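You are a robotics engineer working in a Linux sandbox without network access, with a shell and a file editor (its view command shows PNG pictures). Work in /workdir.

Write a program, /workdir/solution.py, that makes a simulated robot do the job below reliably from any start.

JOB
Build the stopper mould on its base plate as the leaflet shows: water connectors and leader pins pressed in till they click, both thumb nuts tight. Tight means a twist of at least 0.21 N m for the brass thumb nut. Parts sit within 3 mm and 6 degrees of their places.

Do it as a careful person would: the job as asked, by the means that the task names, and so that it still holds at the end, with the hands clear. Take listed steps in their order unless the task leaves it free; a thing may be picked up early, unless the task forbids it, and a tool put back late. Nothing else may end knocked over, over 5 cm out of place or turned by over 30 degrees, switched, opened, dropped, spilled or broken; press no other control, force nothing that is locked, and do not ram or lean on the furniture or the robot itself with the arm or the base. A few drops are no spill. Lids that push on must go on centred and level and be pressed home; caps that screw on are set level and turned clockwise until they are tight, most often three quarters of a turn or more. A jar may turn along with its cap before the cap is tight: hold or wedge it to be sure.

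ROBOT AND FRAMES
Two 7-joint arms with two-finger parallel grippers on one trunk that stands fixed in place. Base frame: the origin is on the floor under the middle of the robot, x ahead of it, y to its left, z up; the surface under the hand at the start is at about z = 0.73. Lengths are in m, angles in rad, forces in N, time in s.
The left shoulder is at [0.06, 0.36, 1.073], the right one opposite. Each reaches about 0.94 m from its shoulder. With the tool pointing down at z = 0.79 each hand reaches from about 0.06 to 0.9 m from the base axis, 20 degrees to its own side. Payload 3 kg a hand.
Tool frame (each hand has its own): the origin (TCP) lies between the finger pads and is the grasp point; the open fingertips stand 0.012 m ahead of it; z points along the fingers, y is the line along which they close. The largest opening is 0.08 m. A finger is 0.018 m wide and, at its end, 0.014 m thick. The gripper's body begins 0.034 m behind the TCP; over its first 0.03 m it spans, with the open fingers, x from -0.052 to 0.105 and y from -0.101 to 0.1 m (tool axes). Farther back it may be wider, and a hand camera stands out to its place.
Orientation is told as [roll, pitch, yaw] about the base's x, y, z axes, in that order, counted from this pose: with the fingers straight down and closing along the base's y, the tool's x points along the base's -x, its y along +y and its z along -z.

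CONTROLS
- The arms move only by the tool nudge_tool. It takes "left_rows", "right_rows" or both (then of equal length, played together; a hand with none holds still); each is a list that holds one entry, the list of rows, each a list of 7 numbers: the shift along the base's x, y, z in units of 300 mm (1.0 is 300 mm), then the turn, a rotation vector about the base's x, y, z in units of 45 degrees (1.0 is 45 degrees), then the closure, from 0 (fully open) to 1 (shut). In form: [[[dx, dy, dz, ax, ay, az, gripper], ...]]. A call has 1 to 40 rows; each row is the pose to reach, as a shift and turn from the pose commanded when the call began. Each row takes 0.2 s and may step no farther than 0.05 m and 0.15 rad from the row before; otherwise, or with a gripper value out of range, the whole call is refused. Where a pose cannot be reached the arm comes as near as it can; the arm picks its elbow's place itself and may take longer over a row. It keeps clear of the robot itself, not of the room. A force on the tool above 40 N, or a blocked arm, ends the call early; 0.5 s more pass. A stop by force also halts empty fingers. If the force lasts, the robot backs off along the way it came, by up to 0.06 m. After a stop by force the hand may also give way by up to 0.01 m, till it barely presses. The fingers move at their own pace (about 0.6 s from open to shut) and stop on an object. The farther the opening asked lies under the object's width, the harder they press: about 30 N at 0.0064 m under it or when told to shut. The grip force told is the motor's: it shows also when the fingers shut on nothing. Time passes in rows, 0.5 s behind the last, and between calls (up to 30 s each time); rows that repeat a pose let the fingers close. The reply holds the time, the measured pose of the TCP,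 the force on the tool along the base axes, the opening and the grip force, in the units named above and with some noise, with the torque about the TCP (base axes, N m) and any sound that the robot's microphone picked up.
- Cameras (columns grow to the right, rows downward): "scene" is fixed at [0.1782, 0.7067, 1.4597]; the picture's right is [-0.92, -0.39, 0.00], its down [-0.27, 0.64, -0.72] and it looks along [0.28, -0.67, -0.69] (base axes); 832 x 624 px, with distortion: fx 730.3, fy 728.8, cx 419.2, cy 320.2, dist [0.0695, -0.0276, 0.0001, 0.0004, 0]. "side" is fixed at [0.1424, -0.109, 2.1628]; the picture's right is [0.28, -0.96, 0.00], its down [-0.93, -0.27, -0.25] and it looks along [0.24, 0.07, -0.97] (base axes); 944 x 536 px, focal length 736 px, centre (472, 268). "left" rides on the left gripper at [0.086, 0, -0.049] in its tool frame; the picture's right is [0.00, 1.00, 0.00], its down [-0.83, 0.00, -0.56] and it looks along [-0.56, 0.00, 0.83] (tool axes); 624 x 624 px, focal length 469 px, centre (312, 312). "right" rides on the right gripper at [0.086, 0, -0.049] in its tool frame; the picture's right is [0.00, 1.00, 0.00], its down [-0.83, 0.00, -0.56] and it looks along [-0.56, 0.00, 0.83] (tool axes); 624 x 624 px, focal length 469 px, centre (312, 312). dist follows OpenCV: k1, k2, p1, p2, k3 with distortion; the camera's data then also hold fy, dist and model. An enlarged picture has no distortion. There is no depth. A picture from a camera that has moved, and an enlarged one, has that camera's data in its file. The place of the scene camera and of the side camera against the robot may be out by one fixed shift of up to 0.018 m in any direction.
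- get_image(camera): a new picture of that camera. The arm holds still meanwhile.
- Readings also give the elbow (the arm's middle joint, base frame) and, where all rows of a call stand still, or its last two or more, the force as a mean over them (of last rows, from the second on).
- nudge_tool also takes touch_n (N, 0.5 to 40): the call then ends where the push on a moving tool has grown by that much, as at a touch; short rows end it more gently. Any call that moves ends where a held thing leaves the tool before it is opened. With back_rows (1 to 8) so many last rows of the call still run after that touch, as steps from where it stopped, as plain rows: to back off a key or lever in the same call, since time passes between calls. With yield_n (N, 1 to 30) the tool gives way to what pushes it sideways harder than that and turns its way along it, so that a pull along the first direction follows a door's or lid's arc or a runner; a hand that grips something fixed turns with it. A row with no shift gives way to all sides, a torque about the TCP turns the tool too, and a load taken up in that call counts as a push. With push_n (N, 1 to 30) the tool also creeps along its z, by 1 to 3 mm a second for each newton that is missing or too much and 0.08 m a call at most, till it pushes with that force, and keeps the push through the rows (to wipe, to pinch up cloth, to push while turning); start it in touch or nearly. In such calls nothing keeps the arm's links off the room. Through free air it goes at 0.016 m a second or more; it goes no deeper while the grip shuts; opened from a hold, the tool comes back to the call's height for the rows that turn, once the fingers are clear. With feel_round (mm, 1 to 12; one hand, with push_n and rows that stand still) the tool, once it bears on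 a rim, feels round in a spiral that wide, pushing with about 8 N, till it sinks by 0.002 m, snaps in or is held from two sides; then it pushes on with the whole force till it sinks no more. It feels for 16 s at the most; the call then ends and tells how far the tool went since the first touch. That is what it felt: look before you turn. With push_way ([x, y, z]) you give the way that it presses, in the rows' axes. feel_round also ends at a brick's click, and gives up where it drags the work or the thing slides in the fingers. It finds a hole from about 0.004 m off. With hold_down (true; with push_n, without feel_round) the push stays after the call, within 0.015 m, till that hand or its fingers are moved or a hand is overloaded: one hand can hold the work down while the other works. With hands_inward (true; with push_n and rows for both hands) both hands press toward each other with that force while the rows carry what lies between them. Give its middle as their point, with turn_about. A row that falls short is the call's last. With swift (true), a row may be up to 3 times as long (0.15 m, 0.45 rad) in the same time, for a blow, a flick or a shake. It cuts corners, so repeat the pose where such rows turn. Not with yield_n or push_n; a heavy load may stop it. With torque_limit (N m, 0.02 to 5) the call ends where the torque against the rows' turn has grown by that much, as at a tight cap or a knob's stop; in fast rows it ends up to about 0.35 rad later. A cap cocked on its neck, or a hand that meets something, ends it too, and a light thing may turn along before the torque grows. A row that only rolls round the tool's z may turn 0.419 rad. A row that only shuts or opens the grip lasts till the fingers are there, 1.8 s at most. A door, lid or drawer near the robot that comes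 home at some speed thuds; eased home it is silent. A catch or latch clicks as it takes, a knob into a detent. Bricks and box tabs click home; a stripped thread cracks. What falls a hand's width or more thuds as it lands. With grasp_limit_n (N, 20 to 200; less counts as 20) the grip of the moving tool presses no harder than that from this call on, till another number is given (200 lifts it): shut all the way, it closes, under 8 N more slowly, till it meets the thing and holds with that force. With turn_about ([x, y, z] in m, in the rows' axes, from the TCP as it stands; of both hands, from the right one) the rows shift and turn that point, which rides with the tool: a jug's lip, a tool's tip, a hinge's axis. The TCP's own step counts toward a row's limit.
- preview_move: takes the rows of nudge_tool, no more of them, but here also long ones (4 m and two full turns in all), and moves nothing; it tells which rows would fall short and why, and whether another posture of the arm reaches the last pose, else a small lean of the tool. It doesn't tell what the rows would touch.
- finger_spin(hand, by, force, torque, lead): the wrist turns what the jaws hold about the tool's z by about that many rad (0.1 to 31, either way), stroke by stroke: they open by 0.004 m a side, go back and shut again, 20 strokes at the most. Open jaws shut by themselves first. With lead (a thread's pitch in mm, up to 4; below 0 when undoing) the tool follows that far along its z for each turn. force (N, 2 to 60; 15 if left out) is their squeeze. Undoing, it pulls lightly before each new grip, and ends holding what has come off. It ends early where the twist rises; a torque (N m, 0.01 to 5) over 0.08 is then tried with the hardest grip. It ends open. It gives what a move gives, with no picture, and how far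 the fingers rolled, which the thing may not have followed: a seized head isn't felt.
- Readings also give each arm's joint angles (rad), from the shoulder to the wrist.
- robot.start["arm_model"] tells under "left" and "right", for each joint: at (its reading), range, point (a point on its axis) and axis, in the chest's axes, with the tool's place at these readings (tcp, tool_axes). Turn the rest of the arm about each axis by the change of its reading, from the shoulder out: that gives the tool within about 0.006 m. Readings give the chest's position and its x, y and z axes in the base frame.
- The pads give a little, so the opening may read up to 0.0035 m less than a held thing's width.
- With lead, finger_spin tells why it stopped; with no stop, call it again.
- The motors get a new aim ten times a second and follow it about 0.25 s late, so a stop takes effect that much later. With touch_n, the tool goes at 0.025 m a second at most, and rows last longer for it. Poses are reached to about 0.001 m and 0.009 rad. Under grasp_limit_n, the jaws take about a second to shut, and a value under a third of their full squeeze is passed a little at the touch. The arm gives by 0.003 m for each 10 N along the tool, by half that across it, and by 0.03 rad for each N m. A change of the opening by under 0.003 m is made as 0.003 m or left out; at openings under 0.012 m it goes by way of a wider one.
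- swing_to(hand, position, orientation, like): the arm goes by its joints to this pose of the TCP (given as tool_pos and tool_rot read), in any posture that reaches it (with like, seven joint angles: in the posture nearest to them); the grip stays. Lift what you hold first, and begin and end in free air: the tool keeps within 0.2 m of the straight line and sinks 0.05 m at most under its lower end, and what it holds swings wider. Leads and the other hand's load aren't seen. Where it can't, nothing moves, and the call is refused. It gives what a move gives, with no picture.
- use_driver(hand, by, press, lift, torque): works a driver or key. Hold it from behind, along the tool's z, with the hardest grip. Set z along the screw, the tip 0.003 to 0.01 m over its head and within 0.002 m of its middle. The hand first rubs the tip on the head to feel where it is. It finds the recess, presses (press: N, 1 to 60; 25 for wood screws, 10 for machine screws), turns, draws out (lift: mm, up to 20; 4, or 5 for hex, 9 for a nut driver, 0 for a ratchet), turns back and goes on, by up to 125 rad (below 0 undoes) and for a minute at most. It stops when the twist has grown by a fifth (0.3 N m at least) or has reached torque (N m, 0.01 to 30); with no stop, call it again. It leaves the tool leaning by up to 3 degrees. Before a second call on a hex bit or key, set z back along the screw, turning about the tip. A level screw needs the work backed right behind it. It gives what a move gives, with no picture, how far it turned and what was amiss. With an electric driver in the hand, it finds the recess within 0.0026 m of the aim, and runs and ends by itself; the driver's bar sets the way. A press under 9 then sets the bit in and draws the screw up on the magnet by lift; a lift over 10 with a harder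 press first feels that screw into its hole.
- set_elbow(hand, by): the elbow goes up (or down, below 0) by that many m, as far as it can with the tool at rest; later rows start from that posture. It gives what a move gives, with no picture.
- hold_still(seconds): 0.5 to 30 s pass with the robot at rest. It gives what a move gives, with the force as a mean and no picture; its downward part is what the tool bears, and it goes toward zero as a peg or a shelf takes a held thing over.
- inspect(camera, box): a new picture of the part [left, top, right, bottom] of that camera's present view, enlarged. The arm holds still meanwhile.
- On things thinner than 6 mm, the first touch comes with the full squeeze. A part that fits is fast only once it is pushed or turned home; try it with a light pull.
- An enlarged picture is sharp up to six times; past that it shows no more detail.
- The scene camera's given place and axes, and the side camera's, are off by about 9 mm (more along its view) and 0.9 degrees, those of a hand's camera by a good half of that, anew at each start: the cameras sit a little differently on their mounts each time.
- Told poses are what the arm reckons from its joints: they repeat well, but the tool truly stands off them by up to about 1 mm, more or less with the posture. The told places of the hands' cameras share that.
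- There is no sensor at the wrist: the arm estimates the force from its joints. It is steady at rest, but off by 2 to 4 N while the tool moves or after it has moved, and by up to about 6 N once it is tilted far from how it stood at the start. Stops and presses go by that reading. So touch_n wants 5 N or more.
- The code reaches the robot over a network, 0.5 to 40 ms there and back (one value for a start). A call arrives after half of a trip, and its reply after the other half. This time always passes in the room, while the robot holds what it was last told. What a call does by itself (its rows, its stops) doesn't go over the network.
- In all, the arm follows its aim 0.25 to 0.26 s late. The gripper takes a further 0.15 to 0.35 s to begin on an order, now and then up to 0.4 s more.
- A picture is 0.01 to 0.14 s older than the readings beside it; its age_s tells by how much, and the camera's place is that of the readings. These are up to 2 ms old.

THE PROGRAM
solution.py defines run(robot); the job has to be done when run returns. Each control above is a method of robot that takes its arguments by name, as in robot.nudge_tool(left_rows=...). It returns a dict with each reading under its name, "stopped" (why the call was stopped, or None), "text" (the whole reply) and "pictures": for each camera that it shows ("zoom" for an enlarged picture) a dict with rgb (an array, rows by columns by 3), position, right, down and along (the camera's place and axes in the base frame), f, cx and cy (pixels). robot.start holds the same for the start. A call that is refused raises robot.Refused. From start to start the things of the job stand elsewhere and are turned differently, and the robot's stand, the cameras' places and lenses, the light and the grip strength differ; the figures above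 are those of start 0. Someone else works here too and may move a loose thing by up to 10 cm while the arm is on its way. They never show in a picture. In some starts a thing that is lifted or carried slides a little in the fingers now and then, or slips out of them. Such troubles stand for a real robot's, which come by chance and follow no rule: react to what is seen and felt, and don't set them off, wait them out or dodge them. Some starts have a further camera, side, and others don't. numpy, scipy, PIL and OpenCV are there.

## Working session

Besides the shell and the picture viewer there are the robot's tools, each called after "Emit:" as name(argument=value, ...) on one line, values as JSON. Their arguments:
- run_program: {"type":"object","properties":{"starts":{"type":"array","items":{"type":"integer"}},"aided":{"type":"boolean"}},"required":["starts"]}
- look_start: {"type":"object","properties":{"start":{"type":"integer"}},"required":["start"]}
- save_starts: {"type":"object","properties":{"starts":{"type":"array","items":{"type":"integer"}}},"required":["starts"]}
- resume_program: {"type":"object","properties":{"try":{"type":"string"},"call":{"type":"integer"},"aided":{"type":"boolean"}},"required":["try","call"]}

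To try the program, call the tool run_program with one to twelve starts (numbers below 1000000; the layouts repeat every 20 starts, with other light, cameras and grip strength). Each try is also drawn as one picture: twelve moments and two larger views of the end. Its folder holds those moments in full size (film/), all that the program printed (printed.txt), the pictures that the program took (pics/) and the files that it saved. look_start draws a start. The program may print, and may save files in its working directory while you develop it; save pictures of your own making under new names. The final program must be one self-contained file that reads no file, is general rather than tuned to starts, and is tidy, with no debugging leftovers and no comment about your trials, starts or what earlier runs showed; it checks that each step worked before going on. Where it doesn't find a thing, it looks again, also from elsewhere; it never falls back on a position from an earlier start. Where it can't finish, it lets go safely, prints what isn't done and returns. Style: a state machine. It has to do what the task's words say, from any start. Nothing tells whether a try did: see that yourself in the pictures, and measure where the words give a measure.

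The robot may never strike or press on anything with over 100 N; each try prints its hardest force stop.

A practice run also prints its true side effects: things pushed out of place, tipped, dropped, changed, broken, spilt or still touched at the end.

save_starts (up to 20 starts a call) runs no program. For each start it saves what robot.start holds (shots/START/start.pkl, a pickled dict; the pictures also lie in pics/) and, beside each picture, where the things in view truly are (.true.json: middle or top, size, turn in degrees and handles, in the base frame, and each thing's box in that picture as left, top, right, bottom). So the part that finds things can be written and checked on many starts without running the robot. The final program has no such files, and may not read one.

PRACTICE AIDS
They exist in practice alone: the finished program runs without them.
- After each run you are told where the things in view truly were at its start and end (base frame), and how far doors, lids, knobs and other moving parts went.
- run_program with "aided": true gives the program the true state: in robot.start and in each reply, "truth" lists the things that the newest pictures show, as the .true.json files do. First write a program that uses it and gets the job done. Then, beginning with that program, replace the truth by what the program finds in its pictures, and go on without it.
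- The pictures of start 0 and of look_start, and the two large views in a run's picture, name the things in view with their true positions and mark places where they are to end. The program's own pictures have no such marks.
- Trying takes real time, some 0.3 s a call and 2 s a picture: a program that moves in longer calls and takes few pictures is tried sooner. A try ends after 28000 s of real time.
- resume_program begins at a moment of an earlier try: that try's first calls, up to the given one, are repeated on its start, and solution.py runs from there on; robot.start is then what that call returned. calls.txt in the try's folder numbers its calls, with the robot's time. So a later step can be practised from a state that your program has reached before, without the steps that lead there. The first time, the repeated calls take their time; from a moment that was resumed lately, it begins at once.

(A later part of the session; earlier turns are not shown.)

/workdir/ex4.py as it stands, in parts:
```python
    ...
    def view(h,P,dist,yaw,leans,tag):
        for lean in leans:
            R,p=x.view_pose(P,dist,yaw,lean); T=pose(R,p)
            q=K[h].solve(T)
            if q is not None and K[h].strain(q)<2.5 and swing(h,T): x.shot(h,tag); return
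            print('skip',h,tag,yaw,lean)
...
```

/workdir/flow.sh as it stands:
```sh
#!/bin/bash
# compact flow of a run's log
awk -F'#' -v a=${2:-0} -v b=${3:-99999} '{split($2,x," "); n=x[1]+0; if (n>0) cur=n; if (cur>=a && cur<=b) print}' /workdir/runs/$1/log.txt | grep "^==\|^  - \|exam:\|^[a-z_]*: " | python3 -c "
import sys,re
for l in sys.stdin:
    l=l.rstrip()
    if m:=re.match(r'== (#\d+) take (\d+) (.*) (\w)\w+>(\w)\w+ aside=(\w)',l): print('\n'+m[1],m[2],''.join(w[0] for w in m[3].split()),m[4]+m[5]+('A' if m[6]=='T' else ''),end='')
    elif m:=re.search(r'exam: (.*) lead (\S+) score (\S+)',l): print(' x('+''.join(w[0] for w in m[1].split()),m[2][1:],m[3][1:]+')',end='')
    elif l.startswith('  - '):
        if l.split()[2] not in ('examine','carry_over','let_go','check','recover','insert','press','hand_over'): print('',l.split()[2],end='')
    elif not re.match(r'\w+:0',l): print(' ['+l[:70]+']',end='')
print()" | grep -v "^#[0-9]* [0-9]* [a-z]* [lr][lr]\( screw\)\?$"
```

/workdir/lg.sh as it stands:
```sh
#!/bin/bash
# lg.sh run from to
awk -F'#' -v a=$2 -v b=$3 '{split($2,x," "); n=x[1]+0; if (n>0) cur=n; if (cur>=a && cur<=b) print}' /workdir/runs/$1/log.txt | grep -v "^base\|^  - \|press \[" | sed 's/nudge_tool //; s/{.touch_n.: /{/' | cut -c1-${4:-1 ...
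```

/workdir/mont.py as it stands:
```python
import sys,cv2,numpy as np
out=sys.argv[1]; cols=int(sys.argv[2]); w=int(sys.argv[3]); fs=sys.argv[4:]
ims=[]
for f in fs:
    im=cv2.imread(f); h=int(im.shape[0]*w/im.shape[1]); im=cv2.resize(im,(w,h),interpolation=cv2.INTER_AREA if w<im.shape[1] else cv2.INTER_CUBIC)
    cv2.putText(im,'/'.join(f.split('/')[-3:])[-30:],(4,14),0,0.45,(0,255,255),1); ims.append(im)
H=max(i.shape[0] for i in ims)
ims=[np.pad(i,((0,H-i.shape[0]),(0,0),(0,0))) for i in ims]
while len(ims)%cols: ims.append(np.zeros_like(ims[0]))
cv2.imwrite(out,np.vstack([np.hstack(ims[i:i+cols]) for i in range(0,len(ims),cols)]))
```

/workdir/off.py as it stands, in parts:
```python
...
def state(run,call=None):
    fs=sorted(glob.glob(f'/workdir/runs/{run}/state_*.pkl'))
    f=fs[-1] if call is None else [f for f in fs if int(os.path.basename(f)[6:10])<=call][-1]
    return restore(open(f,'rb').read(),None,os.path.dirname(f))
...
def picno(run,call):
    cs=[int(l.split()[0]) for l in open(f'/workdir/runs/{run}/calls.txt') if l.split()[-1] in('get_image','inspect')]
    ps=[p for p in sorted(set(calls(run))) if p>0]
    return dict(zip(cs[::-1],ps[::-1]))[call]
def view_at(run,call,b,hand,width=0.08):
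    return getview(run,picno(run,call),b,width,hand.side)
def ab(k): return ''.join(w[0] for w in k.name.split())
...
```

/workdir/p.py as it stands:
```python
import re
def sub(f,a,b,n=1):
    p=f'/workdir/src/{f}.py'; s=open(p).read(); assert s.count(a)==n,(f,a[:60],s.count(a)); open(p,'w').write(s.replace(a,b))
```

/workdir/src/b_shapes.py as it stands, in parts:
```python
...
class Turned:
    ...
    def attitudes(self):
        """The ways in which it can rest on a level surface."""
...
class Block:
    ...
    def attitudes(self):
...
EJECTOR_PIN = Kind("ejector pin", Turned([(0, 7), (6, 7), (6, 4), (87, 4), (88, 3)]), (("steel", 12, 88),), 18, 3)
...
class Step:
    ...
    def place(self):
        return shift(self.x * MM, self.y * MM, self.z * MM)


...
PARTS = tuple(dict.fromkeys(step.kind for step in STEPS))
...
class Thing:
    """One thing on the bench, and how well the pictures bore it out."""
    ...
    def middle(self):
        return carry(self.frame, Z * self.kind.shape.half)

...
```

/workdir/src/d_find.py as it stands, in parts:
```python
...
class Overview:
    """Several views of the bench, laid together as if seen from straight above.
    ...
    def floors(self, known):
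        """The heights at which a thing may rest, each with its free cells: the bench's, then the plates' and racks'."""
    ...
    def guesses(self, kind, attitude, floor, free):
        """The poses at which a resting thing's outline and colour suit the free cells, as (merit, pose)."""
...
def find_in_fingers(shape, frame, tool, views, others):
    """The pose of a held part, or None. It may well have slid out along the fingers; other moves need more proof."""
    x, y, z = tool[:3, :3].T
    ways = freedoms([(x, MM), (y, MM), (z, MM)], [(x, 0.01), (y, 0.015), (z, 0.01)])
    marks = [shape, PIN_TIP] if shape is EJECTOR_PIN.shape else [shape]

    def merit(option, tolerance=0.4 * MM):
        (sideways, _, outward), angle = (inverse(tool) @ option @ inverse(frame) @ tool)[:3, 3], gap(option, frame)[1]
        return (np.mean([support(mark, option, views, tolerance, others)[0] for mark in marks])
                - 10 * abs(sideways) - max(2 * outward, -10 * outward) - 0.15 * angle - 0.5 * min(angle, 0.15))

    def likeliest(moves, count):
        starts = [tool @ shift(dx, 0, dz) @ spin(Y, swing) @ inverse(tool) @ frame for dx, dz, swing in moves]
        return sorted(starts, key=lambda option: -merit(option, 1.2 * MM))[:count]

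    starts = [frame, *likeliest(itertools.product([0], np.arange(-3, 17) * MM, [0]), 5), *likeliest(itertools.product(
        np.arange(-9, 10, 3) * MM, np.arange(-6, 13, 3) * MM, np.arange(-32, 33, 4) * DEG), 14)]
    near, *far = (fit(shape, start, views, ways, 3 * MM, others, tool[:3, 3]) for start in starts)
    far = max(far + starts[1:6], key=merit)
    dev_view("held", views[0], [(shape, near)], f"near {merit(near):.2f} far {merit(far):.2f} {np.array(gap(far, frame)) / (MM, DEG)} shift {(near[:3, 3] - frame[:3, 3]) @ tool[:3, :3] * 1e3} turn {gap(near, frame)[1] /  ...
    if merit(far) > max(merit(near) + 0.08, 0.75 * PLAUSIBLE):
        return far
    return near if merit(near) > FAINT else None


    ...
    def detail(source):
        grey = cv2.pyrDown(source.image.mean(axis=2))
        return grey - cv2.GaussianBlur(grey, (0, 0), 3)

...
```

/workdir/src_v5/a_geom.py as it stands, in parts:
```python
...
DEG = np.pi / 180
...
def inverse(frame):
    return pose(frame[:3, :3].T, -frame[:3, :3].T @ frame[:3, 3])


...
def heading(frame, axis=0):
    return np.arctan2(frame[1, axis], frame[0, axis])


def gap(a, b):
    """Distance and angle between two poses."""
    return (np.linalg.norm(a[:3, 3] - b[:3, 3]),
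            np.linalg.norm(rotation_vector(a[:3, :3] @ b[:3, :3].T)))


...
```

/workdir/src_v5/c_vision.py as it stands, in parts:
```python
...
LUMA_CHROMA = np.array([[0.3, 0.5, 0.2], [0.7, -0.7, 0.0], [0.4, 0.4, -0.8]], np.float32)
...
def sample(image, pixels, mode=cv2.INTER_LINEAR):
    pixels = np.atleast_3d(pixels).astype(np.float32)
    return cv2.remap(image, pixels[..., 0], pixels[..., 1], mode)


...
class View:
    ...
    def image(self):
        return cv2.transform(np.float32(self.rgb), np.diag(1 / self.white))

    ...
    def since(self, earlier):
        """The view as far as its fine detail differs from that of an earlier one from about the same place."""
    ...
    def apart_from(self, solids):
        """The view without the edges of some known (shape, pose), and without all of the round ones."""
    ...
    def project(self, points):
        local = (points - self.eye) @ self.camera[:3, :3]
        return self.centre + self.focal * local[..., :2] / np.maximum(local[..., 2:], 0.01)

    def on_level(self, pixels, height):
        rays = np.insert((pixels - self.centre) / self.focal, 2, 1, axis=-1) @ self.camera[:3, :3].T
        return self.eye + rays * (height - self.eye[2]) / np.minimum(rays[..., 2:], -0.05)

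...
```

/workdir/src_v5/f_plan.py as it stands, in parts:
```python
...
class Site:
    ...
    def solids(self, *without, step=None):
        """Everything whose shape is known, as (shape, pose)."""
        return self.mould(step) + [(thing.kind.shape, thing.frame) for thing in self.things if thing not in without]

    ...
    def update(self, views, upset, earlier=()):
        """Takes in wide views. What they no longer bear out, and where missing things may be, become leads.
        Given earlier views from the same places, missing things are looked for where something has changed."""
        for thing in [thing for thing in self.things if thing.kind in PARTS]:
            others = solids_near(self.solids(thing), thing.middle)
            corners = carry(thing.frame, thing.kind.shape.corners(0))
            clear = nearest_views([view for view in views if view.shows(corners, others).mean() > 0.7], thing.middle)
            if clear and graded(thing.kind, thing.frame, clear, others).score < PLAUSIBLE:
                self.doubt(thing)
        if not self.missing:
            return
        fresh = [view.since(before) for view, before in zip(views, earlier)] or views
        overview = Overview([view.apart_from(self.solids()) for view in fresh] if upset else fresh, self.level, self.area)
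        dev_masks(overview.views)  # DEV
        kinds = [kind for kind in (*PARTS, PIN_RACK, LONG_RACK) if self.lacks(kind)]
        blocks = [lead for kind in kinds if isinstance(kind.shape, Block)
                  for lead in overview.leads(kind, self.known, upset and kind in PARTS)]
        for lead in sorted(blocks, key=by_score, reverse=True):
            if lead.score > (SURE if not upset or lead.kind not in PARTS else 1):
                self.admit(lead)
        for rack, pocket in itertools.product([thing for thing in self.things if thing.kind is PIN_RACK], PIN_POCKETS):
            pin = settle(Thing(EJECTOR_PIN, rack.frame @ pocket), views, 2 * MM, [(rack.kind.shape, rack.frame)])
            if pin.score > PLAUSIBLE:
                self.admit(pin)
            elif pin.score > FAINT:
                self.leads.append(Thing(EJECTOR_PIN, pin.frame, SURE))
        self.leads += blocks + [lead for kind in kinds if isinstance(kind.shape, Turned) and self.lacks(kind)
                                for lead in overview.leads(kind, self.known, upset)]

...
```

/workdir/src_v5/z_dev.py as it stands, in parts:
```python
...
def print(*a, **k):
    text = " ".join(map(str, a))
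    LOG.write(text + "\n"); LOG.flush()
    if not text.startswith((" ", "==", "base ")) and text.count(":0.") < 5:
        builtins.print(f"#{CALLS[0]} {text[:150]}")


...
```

```bash
cd /workdir && python3 - <<'E'
exec(open('p.py').read())
sub('d_find','merit(near) + 0.08','merit(near) + 0.04')
E
(python3 heldtest.py 0 other > /tmp/ho0.txt 2>&1 &) ; python3 mont.py v/m1.png 1 1500 runs/033_start9/dev_0389_masks.jpg runs/033_start9/dev_0433_masks.jpg; bash flow.sh 033_start9 300 700 | cut -c1-900
```

```text
 [take: DROP ejector pin at [-21.68  29.92 305.55]] search x(ep .00 .23) x(ep .48 .78)
#368 5 ep rr [take: DROP ejector pin at [  78.12 -133.58  305.35]] search x(ep .00 .35) x(ep .38 .29) x(ep .28 .10) x(ep .28 .18) search_wide x(ep .31 .25) x(ep .29 .21) x(ep .26 .41) x(ep .26 .45) survey x(ep .40 .46) x(ep .38 .27) x(ep .37 .14) x(ep .34 .37) [choose: no ejector pin is to be seen] search x(ep .26 .17) x(ep .24 .26) x(ep .36 .29) x(ep .21 .41) search_wide x(ep .34 .44) x(ep .30 .34) x(ep .28 .40) x(ep .27 .32) survey x(ep .38 .26) x(ep .37 .23) x(ep .37 .46) x(ep .36 .47) [choose: no ejector pin is to be seen] search x(ep .23 .50) x(ep .27 .13) x(ep .24 .19) x(ep .22 .19) search_wide
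```

View /workdir/v/m1.png

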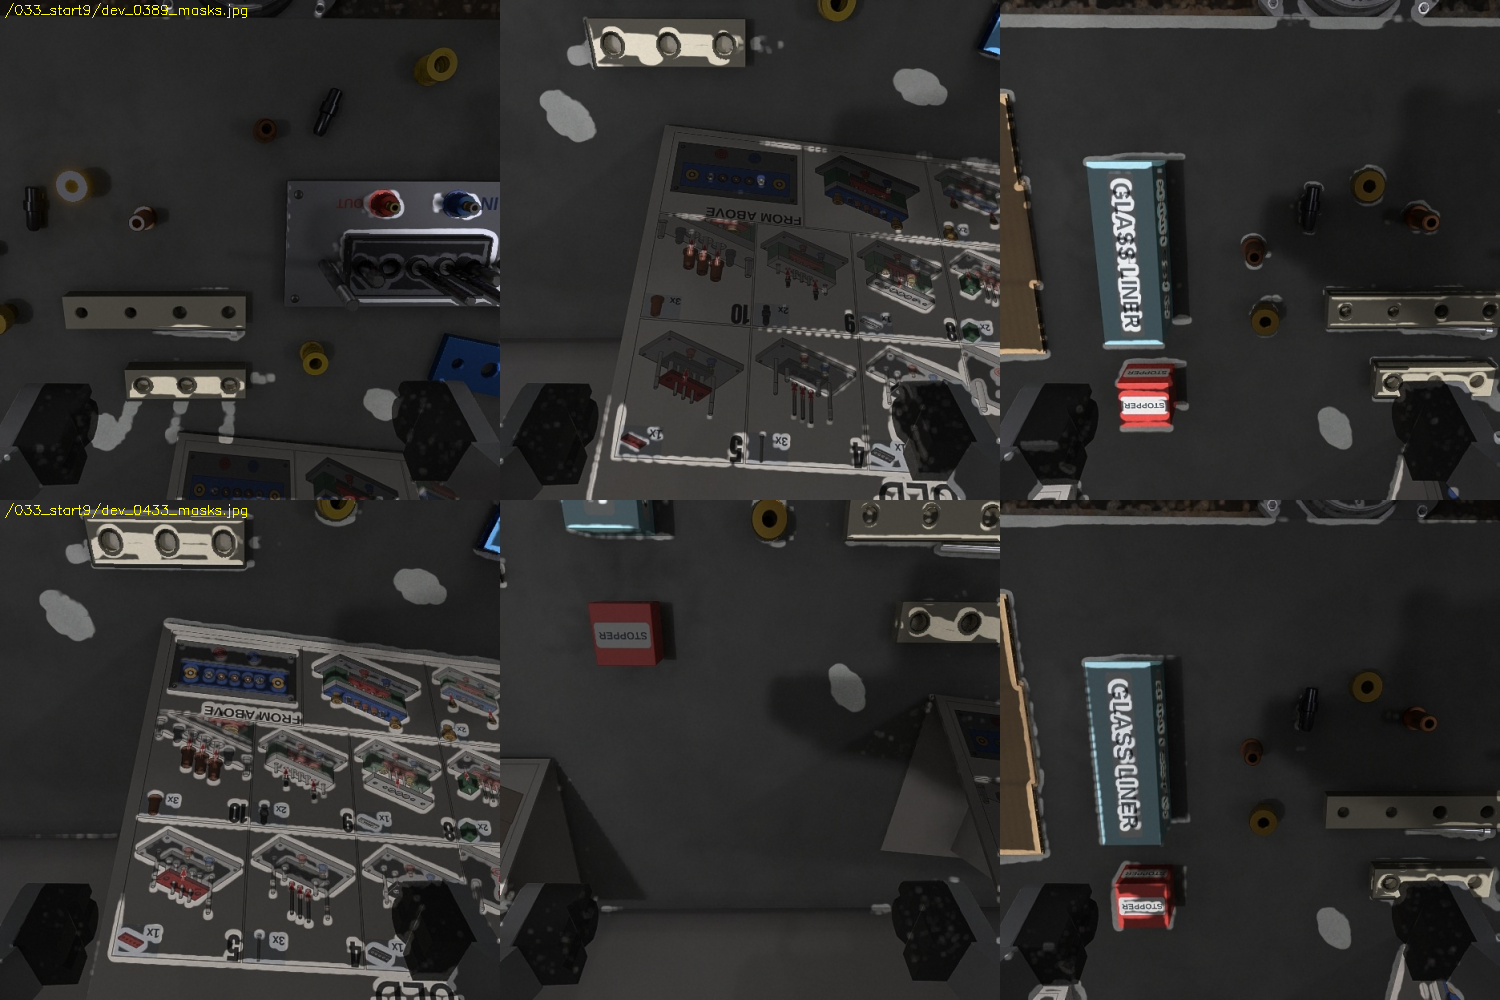

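```bash
cd /workdir && cat src/c_vision.py
```

```text
# ---------------------------------------------------------------- vision

LUMA_CHROMA = np.array([[0.3, 0.5, 0.2], [0.7, -0.7, 0.0], [0.4, 0.4, -0.8]], np.float32)
HUES = {"red": (2, 14), "copper": (20, 13), "brass": (43, 13), "yellow": (50, 12),
        "green": (135, 30), "blue": (216, 24)}
DARKS = {"black": 0.95, "jet": 0.6}


def sample(image, pixels, mode=cv2.INTER_LINEAR):
    pixels = np.atleast_3d(pixels).astype(np.float32)
    return cv2.remap(image, pixels[..., 0], pixels[..., 1], mode)


def bearings(tensor, faint):
    """The directions of the edges in a structure tensor, as vectors at twice their angle, of length up to 1."""
    xx, xy, yy = np.moveaxis(tensor, -1, 0)
    strength = np.sqrt(xx + yy) + 1e-3
    return np.dstack([yy - xx, -2 * xy]) / (strength * (strength + faint))[..., None]


def structure(image, blur):
    """The structure tensor (xx, xy, yy) of a picture's colour gradient."""
    image = cv2.GaussianBlur(cv2.transform(image, LUMA_CHROMA / 32), (0, 0), blur)
    dx, dy = cv2.Scharr(image, -1, 1, 0), cv2.Scharr(image, -1, 0, 1)
    return cv2.merge([cv2.transform(product, np.ones((1, 3))) for product in (dx * dx, dx * dy, dy * dy)])


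class View:
    """One picture of a hand's camera. 'screens' are the (shape, pose) that stand in its way."""

    def __init__(self, picture, mount, white, screens=()):
        axes = np.c_[picture["right"], picture["down"], picture["along"]]
        self.told = pose(Rotation.from_matrix(axes).as_matrix(), picture["position"])
        self.camera = self.told @ mount
        self.focal = picture["f"]
        self.centre = np.array([picture["cx"], picture["cy"]]) - 0.5
        self.rgb, self.white = np.ascontiguousarray(picture["rgb"], np.uint8), white.astype(np.float32)
        self.size = np.array(self.rgb.shape[1::-1])
        self.screens = list(screens)
        self.heeded = np.full(self.rgb.shape[:2], 255, np.uint8)
        self.level = np.median(self.image)
        self.faint = max(2.5, 3 * np.sqrt(np.median(self.tensor[..., 0] + self.tensor[..., 2])))

    @property
    def image(self):
        return cv2.transform(np.float32(self.rgb), np.diag(1 / self.white))

    @property
    @functools.lru_cache(maxsize=6)
    def tensor(self):
        """The heeded edges. They take much memory, so only those of the last few views are kept."""
        return structure(self.image, 0.7) * cv2.merge([np.float32(self.heeded) / 255] * 3)

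    def heeding(self, mask):
        """The view with its edges counted only as far as a mask (0 to 1) says."""
        view = copy.copy(self)
        view.heeded = np.uint8(self.heeded * mask)
        return view

    def since(self, earlier):
        """The view as far as its fine detail differs from that of an earlier one from about the same place."""
        def detail(view):
            shades = np.log(cv2.GaussianBlur(view.image, (0, 0), 0.9) + 0.3 * view.level) @ LUMA_CHROMA.T
            return shades - cv2.GaussianBlur(shades, (0, 0), 2.5)

        def energy(image):
            return cv2.GaussianBlur(np.sum(image ** 2, axis=2), (0, 0), 2)

        now, before = detail(self), detail(earlier)
        greys = [np.uint8(np.clip(128 + 400 * image[..., 0], 0, 255)) for image in (now, before)]
        flow = np.clip(cv2.calcOpticalFlowFarneback(*greys, None, 0.5, 1, 61, 3, 5, 1.1, 0), -2, 2)
        before = sample(before, np.dstack(np.meshgrid(*map(np.arange, self.size))) + flow, cv2.INTER_CUBIC)
        change = energy(now - before)
        new = np.clip(change / (4 * np.median(change) + 0.2 * energy(before)) - 1, 0, 1)
        return self.heeding(cv2.dilate(new, np.ones((3, 3))))

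    def apart_from(self, solids):
        """The view without the edges of some known (shape, pose), and without all of the round ones."""
        mask = np.ones_like(self.heeded)
        for shape, frame in solids:
            if isinstance(shape, Turned):
                cv2.fillConvexPoly(mask, np.rint(self.outline(shape, frame, 0)).astype(np.int32), 0)
            reach = 1.3 * MM * self.scale(frame[:3, 3])
            _, pixels, normals = self.edges_of(shape, frame)
            along = normals[:, ::-1] * [reach, -reach]
            cv2.polylines(mask, np.rint(np.stack([pixels - along, pixels + along], axis=1)).astype(np.int32),
                          False, 0, int(np.clip(1.5 * reach, 3, 15)))
        return self.heeding(mask)

    @property
    def eye(self):
        return self.camera[:3, 3]

    def project(self, points):
        local = (points - self.eye) @ self.camera[:3, :3]
        return self.centre + self.focal * local[..., :2] / np.maximum(local[..., 2:], 0.01)

    def on_level(self, pixels, height):
        rays = np.insert((pixels - self.centre) / self.focal, 2, 1, axis=-1) @ self.camera[:3, :3].T
        return self.eye + rays * (height - self.eye[2]) / np.minimum(rays[..., 2:], -0.05)

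    def shows(self, points, others=()):
        """Which points lie in the picture with nothing in front of them."""
        pixels = self.project(points)
        shown = np.all((pixels > 5) & (pixels < self.size - 6), axis=1)
        for shape, frame in (*self.screens, *others):
            if shown.any():
                local = inverse(frame)
                shown[shown] = ~shape.hides(carry(local, points[shown]), carry(local, self.eye))
        return shown

    def edges_of(self, shape, frame, others=()):
        """A shape's edge points in this view, with their pixels and normals."""
        edges = shape.edges(carry(inverse(frame), self.eye))
        points = carry(frame, edges[:, :3])
        shown = self.shows(points, others)
        points, tangents = points[shown], edges[shown, 3:] @ frame[:3, :3].T
        pixels = self.project(points)
        along = unit(self.project(points + 1e-4 * tangents) - pixels)
        return points, pixels, np.c_[along[:, 1], -along[:, 0]]

    def edge_strength(self, pixels, normals, offsets):
        """How clearly (0 to 1) an edge of the right direction shows at offsets along each normal."""
        tensor = sample(self.tensor, pixels[:, None] + normals[:, None] * offsets[:, None], cv2.INTER_CUBIC)
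        nx, ny = normals.T[:, :, None]
        across = tensor[..., 0] * nx ** 2 + 2 * tensor[..., 1] * nx * ny + tensor[..., 2] * ny ** 2
        strength = np.sqrt(np.maximum(4 * across - 3 * (tensor[..., 0] + tensor[..., 2]), 0))
        return strength / (strength + self.faint)

    def outline(self, shape, frame, margin):
        """The convex polygon that a shape, grown by a margin, covers in the picture."""
        return cv2.convexHull(self.project(carry(frame, shape.corners(margin))).astype(np.float32))[:, 0]

    def colour_at(self, colour, pixels):
        return colour_match(colour, sample(self.rgb, np.clip(pixels, 0, self.size - 1)[None]) / self.white, self.level)[0]

    def scale(self, point):
        """Pixels for each metre at a point."""
        return self.focal / max((point - self.eye) @ self.camera[:3, 2], 0.02)


class EdgeSearch:
    """The edges that a view shows near a shape's expected ones."""

    def __init__(self, view, shape, frame, reach, others=()):
        self.view = view
        self.points, self.pixels, self.normals = view.edges_of(shape, frame, others)
        self.scale = view.scale(frame[:3, 3])
        self.reach = max(reach * self.scale, 2.0)
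        offsets = np.arange(-np.ceil(self.reach) - 1, np.ceil(self.reach) + 1.1, 0.5 if self.reach < 12 else 1)
        if not len(self.points):
            self.peaks = self.places = np.zeros((0, 1))
            return
        strength = view.edge_strength(self.pixels, self.normals, offsets)
        before, at, after = strength[:, :-2], strength[:, 1:-1], strength[:, 2:]
        self.peaks = np.where((at >= before) & (at > after) & (at > 0.35), at, 0)
        self.places = offsets[1:-1] + (offsets[1] - offsets[0]) * np.clip(
            0.5 * (before - after) / np.minimum(before - 2 * at + after, -1e-6), -1, 1)

    def match(self, expected, width):
        """For each point the offset of the likeliest edge, and its weight."""
        weights = self.peaks ** 2 * np.exp(-0.5 * ((self.places - expected[:, None]) / width) ** 2)
        best = np.arange(len(weights)), weights.argmax(axis=1)
        return self.places[best], weights[best]

    def slopes(self, origin):
        """How each point's offset changes as the shape shifts and turns about an origin."""
        turn = self.view.camera[:3, :3]
        depth = (self.points - self.view.eye) @ turn[:, 2]
        forward = -np.sum((self.pixels - self.view.centre) * self.normals, axis=1)
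        by_shift = np.c_[self.normals * self.view.focal, forward] / depth[:, None] @ turn.T
        return np.hstack([by_shift, np.cross(self.points - origin, by_shift)])


def freedoms(shifts=(), turns=()):
    """Ways in which a pose may be off, from (direction, how much) pairs."""
    return np.array([[*np.multiply(*s), 0, 0, 0] for s in shifts] + [[0, 0, 0, *np.multiply(*t)] for t in turns]).T


def fit(shape, frame, views, ways, reach, others=(), pivot=None):
    """Moves a shape, in the given ways, till its edges lie on those of the views."""
    pivot = frame[:3, 3] if pivot is None else pivot
    amounts = np.zeros(ways.shape[1])

    def moved():
        twist = ways @ amounts
        return pose(rotation(twist[3:]), pivot + twist[:3]) @ shift(*-pivot) @ frame

    for span in (reach, reach / 2, reach / 4):
        searches = [EdgeSearch(view, shape, moved(), span, others) for view in views]
        searches = [(s, s.slopes(pivot) @ ways) for s in searches if len(s.points) > 5]
        start = amounts.copy()
        for narrowing in (0.7, 0.5, 0.35, 0.25, 0.2):
            normal, gradient = np.eye(len(amounts)), -amounts
            for search, slopes in searches:
                expected = slopes @ (amounts - start)
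                width = max(search.reach * narrowing, 1.0)
                found, weights = search.match(expected, width)
                weighted = slopes.T * weights / (4 * width ** 2)
                normal = normal + weighted @ slopes
                gradient = gradient + weighted @ (found - expected)
            amounts = amounts + np.linalg.solve(normal, gradient)
    return moved()


def promise(shape, frames, views, blur, others=()):
    """How well, roughly, the views' edges suit each of many like poses of a shape."""
    merits = np.zeros(len(frames))
    for view in views:
        edges = shape.edges(carry(inverse(frames[0]), view.eye))
        edges = edges[view.shows(carry(frames[0], edges[:, :3]), others)]
        if len(edges):
            edges = edges[::len(edges) // 150 + 1]
            weights = rarity(edges[:, 3:]) / len(edges)
            field = cv2.GaussianBlur(bearings(view.tensor, view.faint), (0, 0), blur * view.scale(frames[0, :3, 3]))
            for some in np.array_split(np.arange(len(frames)), 10):
                start, end = (view.project(points @ frames[some, :3, :3].transpose(0, 2, 1) + frames[some, None, :3, 3])
                              for points in (edges[:, :3], edges[:, :3] + 1e-4 * edges[:, 3:]))
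                x, y = np.moveaxis(unit(end - start), -1, 0)
                found = sample(field, start)
                merits[some] += (found[..., 0] * (x * x - y * y) + found[..., 1] * 2 * x * y) @ weights
    return merits


def rarity(directions):
    """Weights of mean 1 under which edges count the less, the more of them have the same direction."""
    weights = np.maximum(np.sum(np.abs(directions @ directions.T) > 0.97, axis=1), 4) ** -0.5
    return weights / weights.mean()


def support(shape, frame, views, tolerance, others=(), even=False):
    """The share of a shape's edges that the views bear out, and how many points say so.
    If it is to be even, one long straight edge doesn't make up for the rest."""
    shares = [np.zeros(0)]
    for view in views:
        search = EdgeSearch(view, shape, frame, 2 * tolerance, others)
        if len(search.points):
            weights = search.match(np.zeros(len(search.points)), max(tolerance * search.scale, 0.8))[1]
            shown = np.minimum(weights / 0.5, 1)
            shares.append(min(shown, shown * rarity(search.normals), key=np.sum) if even else shown)
    shares = np.concatenate(shares)
    return shares.sum() / (len(shares) + 5), len(shares)


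def colour_match(colour, rgb, level):
    """How well (0 to 1) white-balanced pixels suit a named colour."""
    hue, saturation, value = np.moveaxis(cv2.cvtColor(np.atleast_3d(rgb), cv2.COLOR_RGB2HSV), -1, 0)
    chroma = saturation * value / level
    if colour in DARKS:
        return np.clip(2.5 * (1 - value / level / DARKS[colour]), 0, 1) * (chroma < 0.2)
    if colour == "steel":
        return np.clip((value / level - 0.4) / 0.3, 0, 1) * (saturation < 0.2)
    if colour == "cream":
        return (value > level) * (saturation < 0.4) * 1.0
    middle, spread = HUES[colour]
    off = np.abs((hue - middle + 180) % 360 - 180) / spread
    match = np.clip(2 - 1.3 * off, 0, 1) * np.clip((saturation - 0.15) / 0.15, 0, 1) * np.clip(chroma / 0.15, 0, 1)
    return np.maximum(match, 0.45 * (value > 225)) if colour in ("brass", "copper") else match


def paint_match(kind, frame, view, others=()):
    """How well the worst of a thing's colours shows where it should, less how its main one shows around it."""
    shares = []
    for colour, low, high in kind.paint:
        points = carry(frame, kind.shape.skin(carry(inverse(frame), view.eye), low * MM, high * MM))
        points = points[view.shows(points, others)]
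        if len(points):
            shares.append(view.colour_at(colour, view.project(points)).mean())
    around = view.colour_at(kind.paint[0][0], trace(view.outline(kind.shape, frame, 6 * MM), 3)).mean()
    return min(shares, default=0.0) - around * (kind.paint[0][0] != "steel")


def find_ports(view, height):
    """The base plate's pose from its blue and red rings, or None."""
    rings = []
    for colour in ("blue", "red"):
        mask = colour_match(colour, cv2.GaussianBlur(view.image, (0, 0), 0.8), view.level) > 0.4
        found = []
        for contour in cv2.findContours(mask.astype(np.uint8), cv2.RETR_EXTERNAL, cv2.CHAIN_APPROX_NONE)[0]:
            points = view.on_level(contour[:, 0].astype(float), height)
            radii = np.linalg.norm(points - points.mean(axis=0), axis=1)
            if 10 * MM < radii.mean() < 16 * MM and radii.std() < 1.5 * MM:
                found.append(points.mean(axis=0))
        rings.append(found)
    blue_port, red_port = Assembly.PORTS
    for blue, red in itertools.product(*rings):
        if abs(np.linalg.norm(blue - red) - np.linalg.norm(blue_port - red_port)) < 6 * MM:
            turn = rotation(Z * np.arctan2(*(blue - red)[1::-1]))
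            return pose(turn, (blue + red) / 2) @ shift(*-(blue_port + red_port) / 2)
    return None


def calibrate(views, base):
    """Finds the base plate's pose and how each camera sits on its mount.

    'views' holds for each hand its pictures of the plate. Returns the pose and the mounts."""
    shape = Assembly()
    spread = np.array([0.02, 0.02, 0.01, 0.05] + [0.005, 0.005, 0.005, 0.01, 0.01, 0.01] * len(views))

    def apply(values):
        mounts = {}
        for side, six in zip(views, values[4:].reshape(-1, 6)):
            mounts[side] = pose(rotation(six[3:]), six[:3])
            for view in views[side]:
                view.camera = view.told @ mounts[side]
        return shift(*values[:3]) @ base @ spin(Z, values[3]), mounts

    def misfit(values):
        frame = apply(values)[0]
        return np.concatenate([weights * np.sum((view.project(carry(frame, points)) - pixels) * normals, axis=1)
                               for view, points, pixels, normals, weights in marks] + [values / spread])

    marks = []
    for view in itertools.chain(*views.values()):
        rough = find_ports(view, base[2, 3])
        rough = base if rough is None or gap(rough, base)[0] > 0.04 else rough
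        anyhow = freedoms([(axis, 0.01) for axis in (X, Y, Z)], [(axis, 0.03) for axis in (X, Y, Z)])
        frame = fit(shape, fit(shape, rough, [view], anyhow, 8 * MM), [view], anyhow, 3 * MM)
        if support(shape, frame, [view], 0.5 * MM)[0] > 0.45:
            search = EdgeSearch(view, shape, frame, MM)
            offsets, weights = search.match(np.zeros(len(search.points)), 1.0)
            marks.append((view, carry(inverse(frame), search.points),
                          search.pixels + search.normals * offsets[:, None], search.normals, weights / 8))
    if any(sum(mark[0] in own for mark in marks) < 4 for own in views.values()):
        return None
    return apply(least_squares(misfit, np.zeros(len(spread)), x_scale=spread).x)
```

```bash
cd /workdir && ls runs/033_start9/state_03[6-9]* runs/033_start9/state_04[0-4]*; bash lg.sh 033_start9 368 440 200; sed -n 375,392p runs/033_start9/calls.txt
```

```text
runs/033_start9/state_0362_insert.pkl
runs/033_start9/state_0365_let_go.pkl
runs/033_start9/state_0367_check.pkl
runs/033_start9/state_0368_choose.pkl
runs/033_start9/state_0368_take.pkl
runs/033_start9/state_0379_recover.pkl
runs/033_start9/state_0382_search.pkl
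runs/033_start9/state_0389_examine.pkl
runs/033_start9/state_0416_search_wide.pkl
runs/033_start9/state_0433_examine.pkl
    #368 check: score 0.79 shift [-0.16 -0.03 -0.06] tilt 0.2 base [-0.83  0.19 -0.74]
== #368 take 5 ejector pin right>right aside=False
    #372 take: score 0.83 edges 0.83 moved [-1.01 -0.45  0.  ] turn 0.0
    #374 t=627 right {8} z=0.8158 F=[1.0, -0.3, 1.0] w=0.0164 g=0.1  
    #375 t=628 right {} z=0.8159 F=[1.0, -0.2, 1.2] w=0.0071 g=28.9  
    #376 t=630 right {20} z=0.8455 F=[-0.6, 0.2, -1.0] w=0.0073 g=28.6  
    #379 t=634 right {} z=1.0502 F=[0.8, 0.2, -0.2] w=0.0193 g=0.0  {'heard': 'thud'}
take: DROP ejector pin at [  78.12 -133.58  305.35]
    #380 t=635 right {} z=1.0503 F=[0.9, 0.1, -0.2] w=0.0 g=20.3  
    #381 t=636 right {} z=1.0503 F=[0.9, 0.2, -0.2] w=0.008 g=0.0  
    #395 exam: ejector pin lead 1.00 score 0.35 at [682.26 -70.2  779.56] rise 0.95 moved [-7.44 -9.3   1.7 ]
    #401 exam: ejector pin lead 0.38 score 0.29 at [ 506.74 -366.4   755.31] rise 0.11 moved [ 15.1    7.29 -17.55]
    #409 exam: ejector pin lead 0.28 score 0.10 at [500.48 178.15 788.85] rise 1.00 moved [-1.58 -1.6   0.  ]
    #416 exam: ejector pin lead 0.28 score 0.18 at [ 609.21 -372.79  734.44] rise -0.04 moved [-13.85   0.73 -38.41]
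rb:0.94 rb:0.89 bcp:0.87 scp:0.83 rrp:0.82 lr:0.81 pr:0.78 tn:0.95 tn:0.94 cc:0.87 rs:0.96 rs:0.93 cc:0.86 cc:0.84 lp:0.79 lp:0.78
    #438 exam: ejector pin lead 0.31 score 0.25 at [836.62  58.04 773.96] rise 0.95 moved [-20.4   22.25   1.1 ]
375 627.9 s nudge_tool
376 629.8 s nudge_tool
377 631.5 s nudge_tool
378 632.4 s nudge_tool
379 633.7 s nudge_tool
380 635.0 s nudge_tool
381 636.3 s nudge_tool
382 638.2 s nudge_tool
383 640.1 s nudge_tool
384 642.4 s swing_to
385 642.4 s get_image
386 644.6 s swing_to
387 644.6 s get_image
388 647.4 s swing_to
389 647.4 s get_image
390 651.4 s swing_to
391 651.4 s inspect
392 654.3 s swing_to
```

```bash
cd /workdir && cat > t.py <<'E'
exec(open('/workdir/off.py').read())
np.set_printoptions(precision=1,suppress=True,linewidth=190)
dev_view=lambda *a,**k:None
run='033_start9'
b=state(run,382); site=b.site
a=state(run,389)
print([(ab(l.kind),round(l.score,2),l.middle*1e3,round(l.frame[2,2],2)) for l in a.site.leads])
for t in site.things:
    if t.kind not in PARTS: print(t.kind.name,t.middle*1e3,heading(t.frame)/DEG,t.kind.shape.half*1e3)
views=[];earlier=[]
for c in (385,387,389):
    for h in b.hands:
        try: v=view_at(run,c,b,h)
        except Exception as e: print(e); continue
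        f=glob.glob(f'/workdir/runs/{run}/pics/{picno(run,c):03d}_*.png')[0]
        if h.side in f: break
    st=min(site.stations,key=lambda s:np.linalg.norm(s.view.eye-v.eye)); views.append(v); earlier.append(st.view)
    print(c,f,np.linalg.norm(st.view.eye-v.eye))
fresh=[v.since(e).apart_from(site.solids()) for v,e in zip(views,earlier)]
ov=Overview(fresh,site.level,site.area)
for att in EJECTOR_PIN.shape.attitudes():
  for floor,free in ov.floors(site.known)[:1]:
    g=ov.guesses(EJECTOR_PIN,att,floor,free)
    print(att,floor,[(round(float(m),2),Thing(EJECTOR_PIN,f).middle[:2]*1e3,round(heading(f,2)/DEG)) for m,f in g[:8]])
ims=[]
for v in fresh:
    p=v.project(np.array([0.633,-0.052,0.735])).astype(int)
    if (p<0).any() or (p>624).any(): continue
    im=np.pad(np.clip(v.image[...,::-1],0,255),((120,120),(120,120),(0,0))); m=np.pad(v.heeded,120)[...,None]
    sl=np.s_[p[1]+20:p[1]+220,p[0]+20:p[0]+220]
    ims.append(np.vstack([cv2.resize(np.uint8(x[sl]),(600,600)) for x in (im,im*(0.2+0.8/255*m))]))
cv2.imwrite('v/m1.png',cv2.resize(np.hstack(ims),None,fx=0.75,fy=0.75))
E
python3 t.py
```

```text
[('ep', 1.0, array([689.7, -60.9, 777.9]), np.float64(1.0)), ('ep', np.float64(0.28), array([502.1, 179.7, 788.9]), np.float64(1.0)), ('ep', np.float64(0.38), array([ 491.6, -373.7,  772.9]), np.float64(1.0)), ('ep', np.float64(0.26), array([ 465.7, -364. ,  734.4]), np.float64(-0.04)), ('ep', np.float64(0.27), array([ 689.9, -372.2,  734.4]), np.float64(-0.04)), ('ep', np.float64(0.26), array([ 462.6, -352.1,  734.4]), np.float64(-0.04)), ('ep', np.float64(0.27), array([ 689.9, -363.2,  734.4]), np.float64(-0.04)), ('ep', np.float64(0.27), array([ 716.5, -359.7,  734.4]), np.float64(-0.04)), ('ep', np.float64(0.25), array([ 676.3, -354.2,  734.4]), np.float64(-0.04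)), ('ep', np.float64(0.26), array([ 676.3, -364.8,  734.4]), np.float64(-0.04)), ('ep', np.float64(0.24), array([688.7, -12.6, 788.9]), np.float64(1.0)), ('ep', np.float64(0.24), array([ 653.9, -381.8,  734.4]), np.float64(-0.04)), ('ep', np.float64(0.25), array([ 654. , -368.4,  734.4]), np.float64(-0.04)), ('ep', np.float64(0.22), array([687.8, -60.8, 788.9]), np.float64(1.0)), ('ep', np.float64(0.29), array([ 728.3, -355.1,  734.4]), np.float64(-0.04)), ('ep', np.float64(0.28), array([ 623.1, -373.5,  772.9]), np.float64(1.0)), ('ep', np.float64(0.31), array([ 608.4, -371.5,  734.4]), np.float64(-0.04)), ('ep', np.float64(0.33), array([ 528.9, -373. ,  734.4]), np.float64(-0.04)), ('ep', np.float64(0.28), array([ 728.5, -354.8,  734.4]), np.float64(-0.04)), ('ep', np.float64(0.21), array([935.8, 172.1, 772.9]), np.float64(1.0)), ('ep', np.float64(0.29), array([ 504.1, -338.4,  734.4]), np.float64(-0.04)), ('ep', np.float64(0.3), array([ 611.5, -377.9,  734.4]), np.float64(-0.04)), ('ep', np.float64(0.27), array([ 503. , -371.3,  734.4]), np.float64(-0.04)), ('ep', np.float64(0.22), array([ 573.3, -374.4,  772.9]), np.float64(1.0)), ('ep', np.float64(0.26), array([ 551.4, -373.9,  772.9]), np.float64(1.0)), ('ep', np.float64(0.22), array([ 524.1, -375.3,  772.9]), np.float64(1.0)), ('ep', np.float64(0.22), array([946.1, 202.6, 772.9]), np.float64(1.0)), ('ep', np.float64(0.24), array([631.7, -45.8, 750.4]), np.float64(-0.04)), ('ep', np.float64(0.21), array([632. , -33.3, 750.4]), np.float64(-0.04)), ('ep', np.float64(0.2), array([ 509.2, -372.9,  772.9]), np.float64(1.0))]
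long rack [609.8 -87.8 736.9] 90.02284784559144 [89. 17.  8.]
pin rack [690.8 -60.5 736.9] 89.61209071763001 [62. 17.  8.]
385 /workdir/runs/033_start9/pics/429_right.png 0.0012663443036970104
387 /workdir/runs/033_start9/pics/431_right.png 0.0010893050974175103
389 /workdir/runs/033_start9/pics/433_right.png 0.002088545888056653
upright 0.0 [(0.45, array([ 491.9, -373.7]), 0), (0.3, array([ 623.9, -372.2]), 0), (0.29, array([ 722.9, -328.7]), 0), (0.28, array([932.9, 170.8]), 0), (0.26, array([914.9, -30.2]), 0), (0.25, array([ 571.4, -372.2]), 0), (0.25, array([ 550.4, -372.2]), 0), (0.24, array([ 521.9, -372.2]), 0)]
lying 0.0 [(0.37, array([ 464.9, -367.7]), 94), (0.36, array([ 691.4, -372.2]), 86), (0.35, array([ 463.4, -352.7]), -86), (0.35, array([ 691.4, -363.2]), -86), (0.33, array([ 715.4, -361.7]), -94), (0.32, array([ 673.4, -354.2]), -86), (0.32, array([ 673.4, -364.7]), 94), (0.32, array([ 650.9, -378.2]), 94)]
```

View /workdir/v/m1.png

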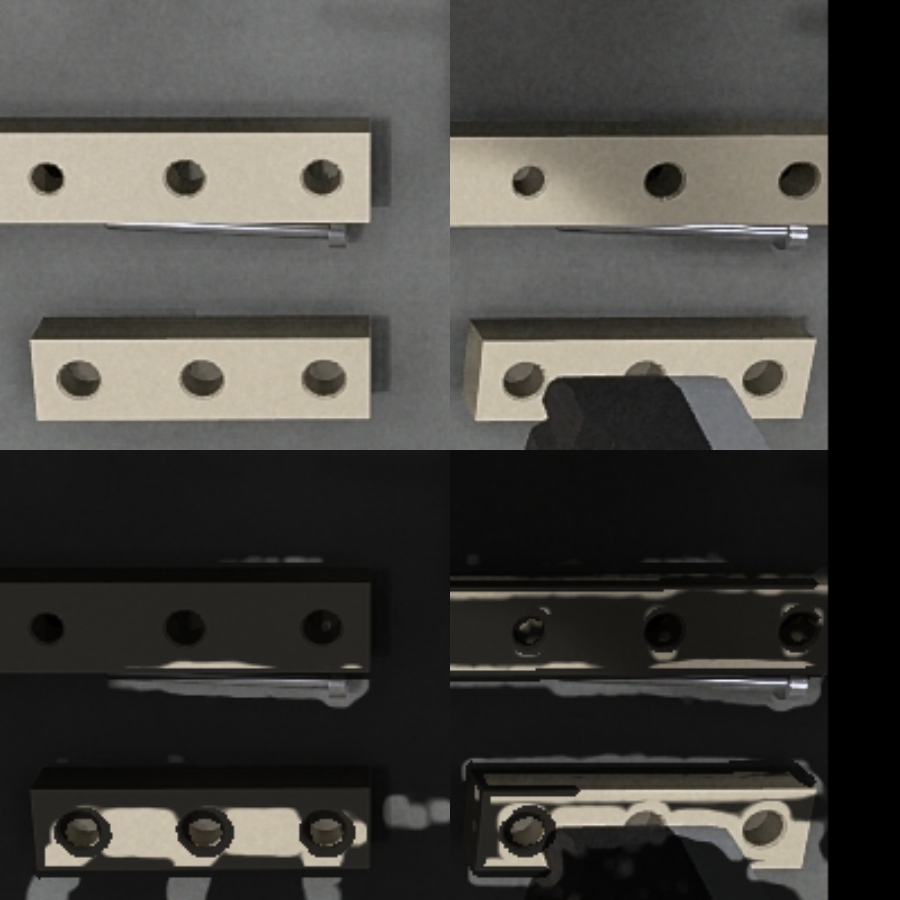

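```bash
cd /workdir && python3 - <<'E'
exec(open('p.py').read())
sub('c_vision','''    def since(self, earlier):
        """The view as far as its fine detail differs from that of an earlier one from about the same place."""''','''    def since(self, earlier, level):
        """The view as far as its fine detail differs from that of an earlier one from about the same place."""''')
sub('c_vision','''        now, before = detail(self), detail(earlier)
        greys = [np.uint8(np.clip(128 + 400 * image[..., 0], 0, 255)) for image in (now, before)]
        flow = np.clip(cv2.calcOpticalFlowFarneback(*greys, None, 0.5, 1, 61, 3, 5, 1.1, 0), -2, 2)
        before = sample(before, np.dstack(np.meshgrid(*map(np.arange, self.size))) + flow, cv2.INTER_CUBIC)
''','''        def then(pixels):
            return sample(reference, earlier.project(self.on_level(pixels, level)), cv2.INTER_CUBIC)

        now, reference, grid = detail(self), detail(earlier), np.dstack(np.meshgrid(*map(np.arange, self.size)))
        greys = [np.uint8(np.clip(128 + 400 * image[..., 0], 0, 255)) for image in (now, then(grid))]
        before = then(grid + np.clip(cv2.calcOpticalFlowFarneback(*greys, None, 0.5, 1, 61, 3, 5, 1.1, 0), -2, 2))
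''')
sub('f_plan','view.since(before)','view.since(before, self.level)')
E
sed -i 's/v.since(e)/v.since(e,site.level)/' t.py
cat >> t.py <<'E'
cv2.imwrite('v/m1.png',cv2.resize(np.hstack([np.clip(v.image[..., ::-1] * (0.35 + 0.65 / 255 * v.heeded[..., None]), 0, 255) for v in fresh]).astype(np.uint8),None,fx=0.8,fy=0.8))
print([np.array(gap(v.camera,e.camera))*1e3 for v,e in zip(views,earlier)])
E
python3 t.py | tail -4; cat /tmp/ho0.txt | wc -l
```

```text
389 /workdir/runs/033_start9/pics/433_right.png 0.002088545888056653
upright 0.0 [(0.38, array([919.4, -67.7]), 0), (0.32, array([928.4, -51.2]), 0), (0.3, array([850.4, -15.2]), 0), (0.3, array([857.9,  35.8]), 0), (0.28, array([932.9,   4.3]), 0), (0.26, array([824.9, 212.8]), 0), (0.26, array([910.4,   4.3]), 0), (0.22, array([805.4, -52.7]), 0)]
lying 0.0 [(0.25, array([847.4, 136.3]), -108), (0.24, array([638.9, -39.2]), -94), (0.23, array([928.4, -55.7]), 58), (0.23, array([853.4, 155.8]), -101), (0.23, array([637.4, -46.7]), -86), (0.22, array([901.4, 179.8]), 65), (0.22, array([862.4,  53.8]), 79), (0.21, array([841.4, 121.3]), 65)]
[array([1.3, 3.3]), array([1.1, 7.8]), array([2.1, 9.3])]
10
```

View /workdir/v/m1.png

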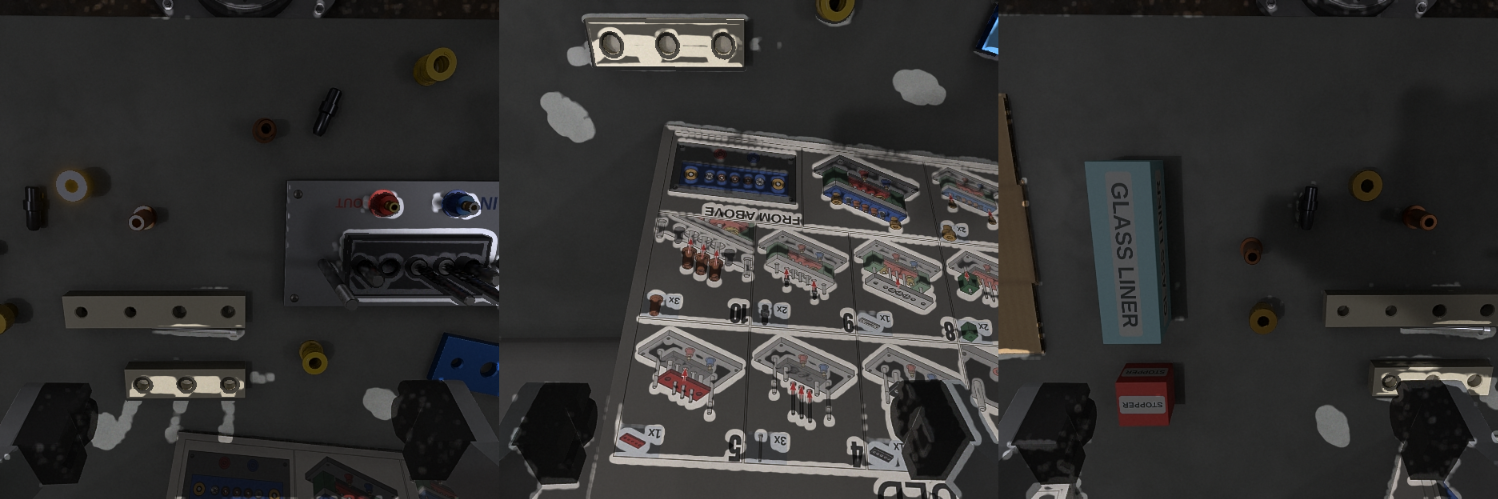

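```bash
cd /workdir && cat > t2.py <<'E'
exec(open('/workdir/off.py').read())
np.set_printoptions(precision=1,suppress=True,linewidth=190)
run='033_start9'
b=state(run,382); site=b.site
for c in (385,387,389):
    v=view_at(run,c,b,b.hands[1]); e=min(site.stations,key=lambda s:np.linalg.norm(s.view.eye-v.eye)).view
    def detail(view):
        shades = np.log(cv2.GaussianBlur(view.image, (0, 0), 0.9) + 0.3 * view.level) @ LUMA_CHROMA.T
        return shades - cv2.GaussianBlur(shades, (0, 0), 2.5)
    grid=np.dstack(np.meshgrid(*map(np.arange, v.size)))
    now=detail(v); w=e.project(v.on_level(grid,site.level))-grid
    print(c,'warp',w[100,100],w[312,312],w[400,450], (inverse(e.camera)@v.camera)[:3,3]*1e3)
    for name,then in (('raw',detail(e)),('warped',sample(detail(e),grid+w,cv2.INTER_CUBIC))):
        greys = [np.uint8(np.clip(128 + 400 * image[..., 0], 0, 255)) for image in (now, then)]
        for lv,it in ((1,3),(2,6)):
            f=cv2.calcOpticalFlowFarneback(*greys, None, 0.5, lv, 61, it, 5, 1.1, 0)
            print('  ',name,lv,f[50,200],f[200,250],f[312,312],f[400,450],f[500,300])
E
python3 t2.py
```

```text
385 warp [0.8 0.1] [ 1.2 -0.2] [ 1.6 -0.3] [ 0.6 -1.  -0.5]
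   raw 1 [-0.9  0.2] [0.1 0.1] [0.3 0.2] [ 1.2 -0.7] [0.6 1. ]
   raw 2 [-0.8  0.2] [0.1 0.1] [0.3 0.2] [ 1.2 -0.7] [0.6 1. ]
   warped 1 [-1.4  0.4] [-0.3  0.1] [-0.5  0.3] [-0.3 -0.2] [-0.9  0.7]
   warped 2 [-1.4  0.4] [-0.2  0.1] [-0.5  0.4] [-0.3 -0.2] [-0.9  0.7]
387 warp [-2.  -2.9] [-1.7 -1.6] [-2.3 -1.5] [ 0.2  1.1 -0.1]
   raw 1 [-1.6  0.6] [-1.1  1.1] [-1.4  1.9] [-1.7  2.6] [-2.2  2.5]
   raw 2 [-1.6  0.6] [-1.1  1.1] [-1.4  1.9] [-1.7  2.6] [-2.2  2.5]
   warped 1 [-0.6  3.4] [0.4 2.9] [0.3 3.5] [0.6 4.2] [0.2 4.7]
   warped 2 [-0.3  3.3] [0.4 2.9] [0.3 3.5] [0.6 4.2] [0.2 4.7]
389 warp [1.6 3.5] [0.3 1.9] [0.4 1.9] [-0.6 -1.8  0.9]
   raw 1 [-0.8 -3.4] [0.1 3.6] [-0.3  3.2] [-0.3  3. ] [0.1 1.6]
   raw 2 [0.2 6.7] [0.1 3.6] [-0.3  3.2] [-0.3  3. ] [0.1 1.4]
   warped 1 [-0.3  2.5] [-0.4  1.4] [-0.6  1.2] [-0.6  1.1] [-0.1  0.5]
   warped 2 [-0.2  2.5] [-0.4  1.3] [-0.6  1.2] [-0.6  1.1] [-0.1  0.5]
```

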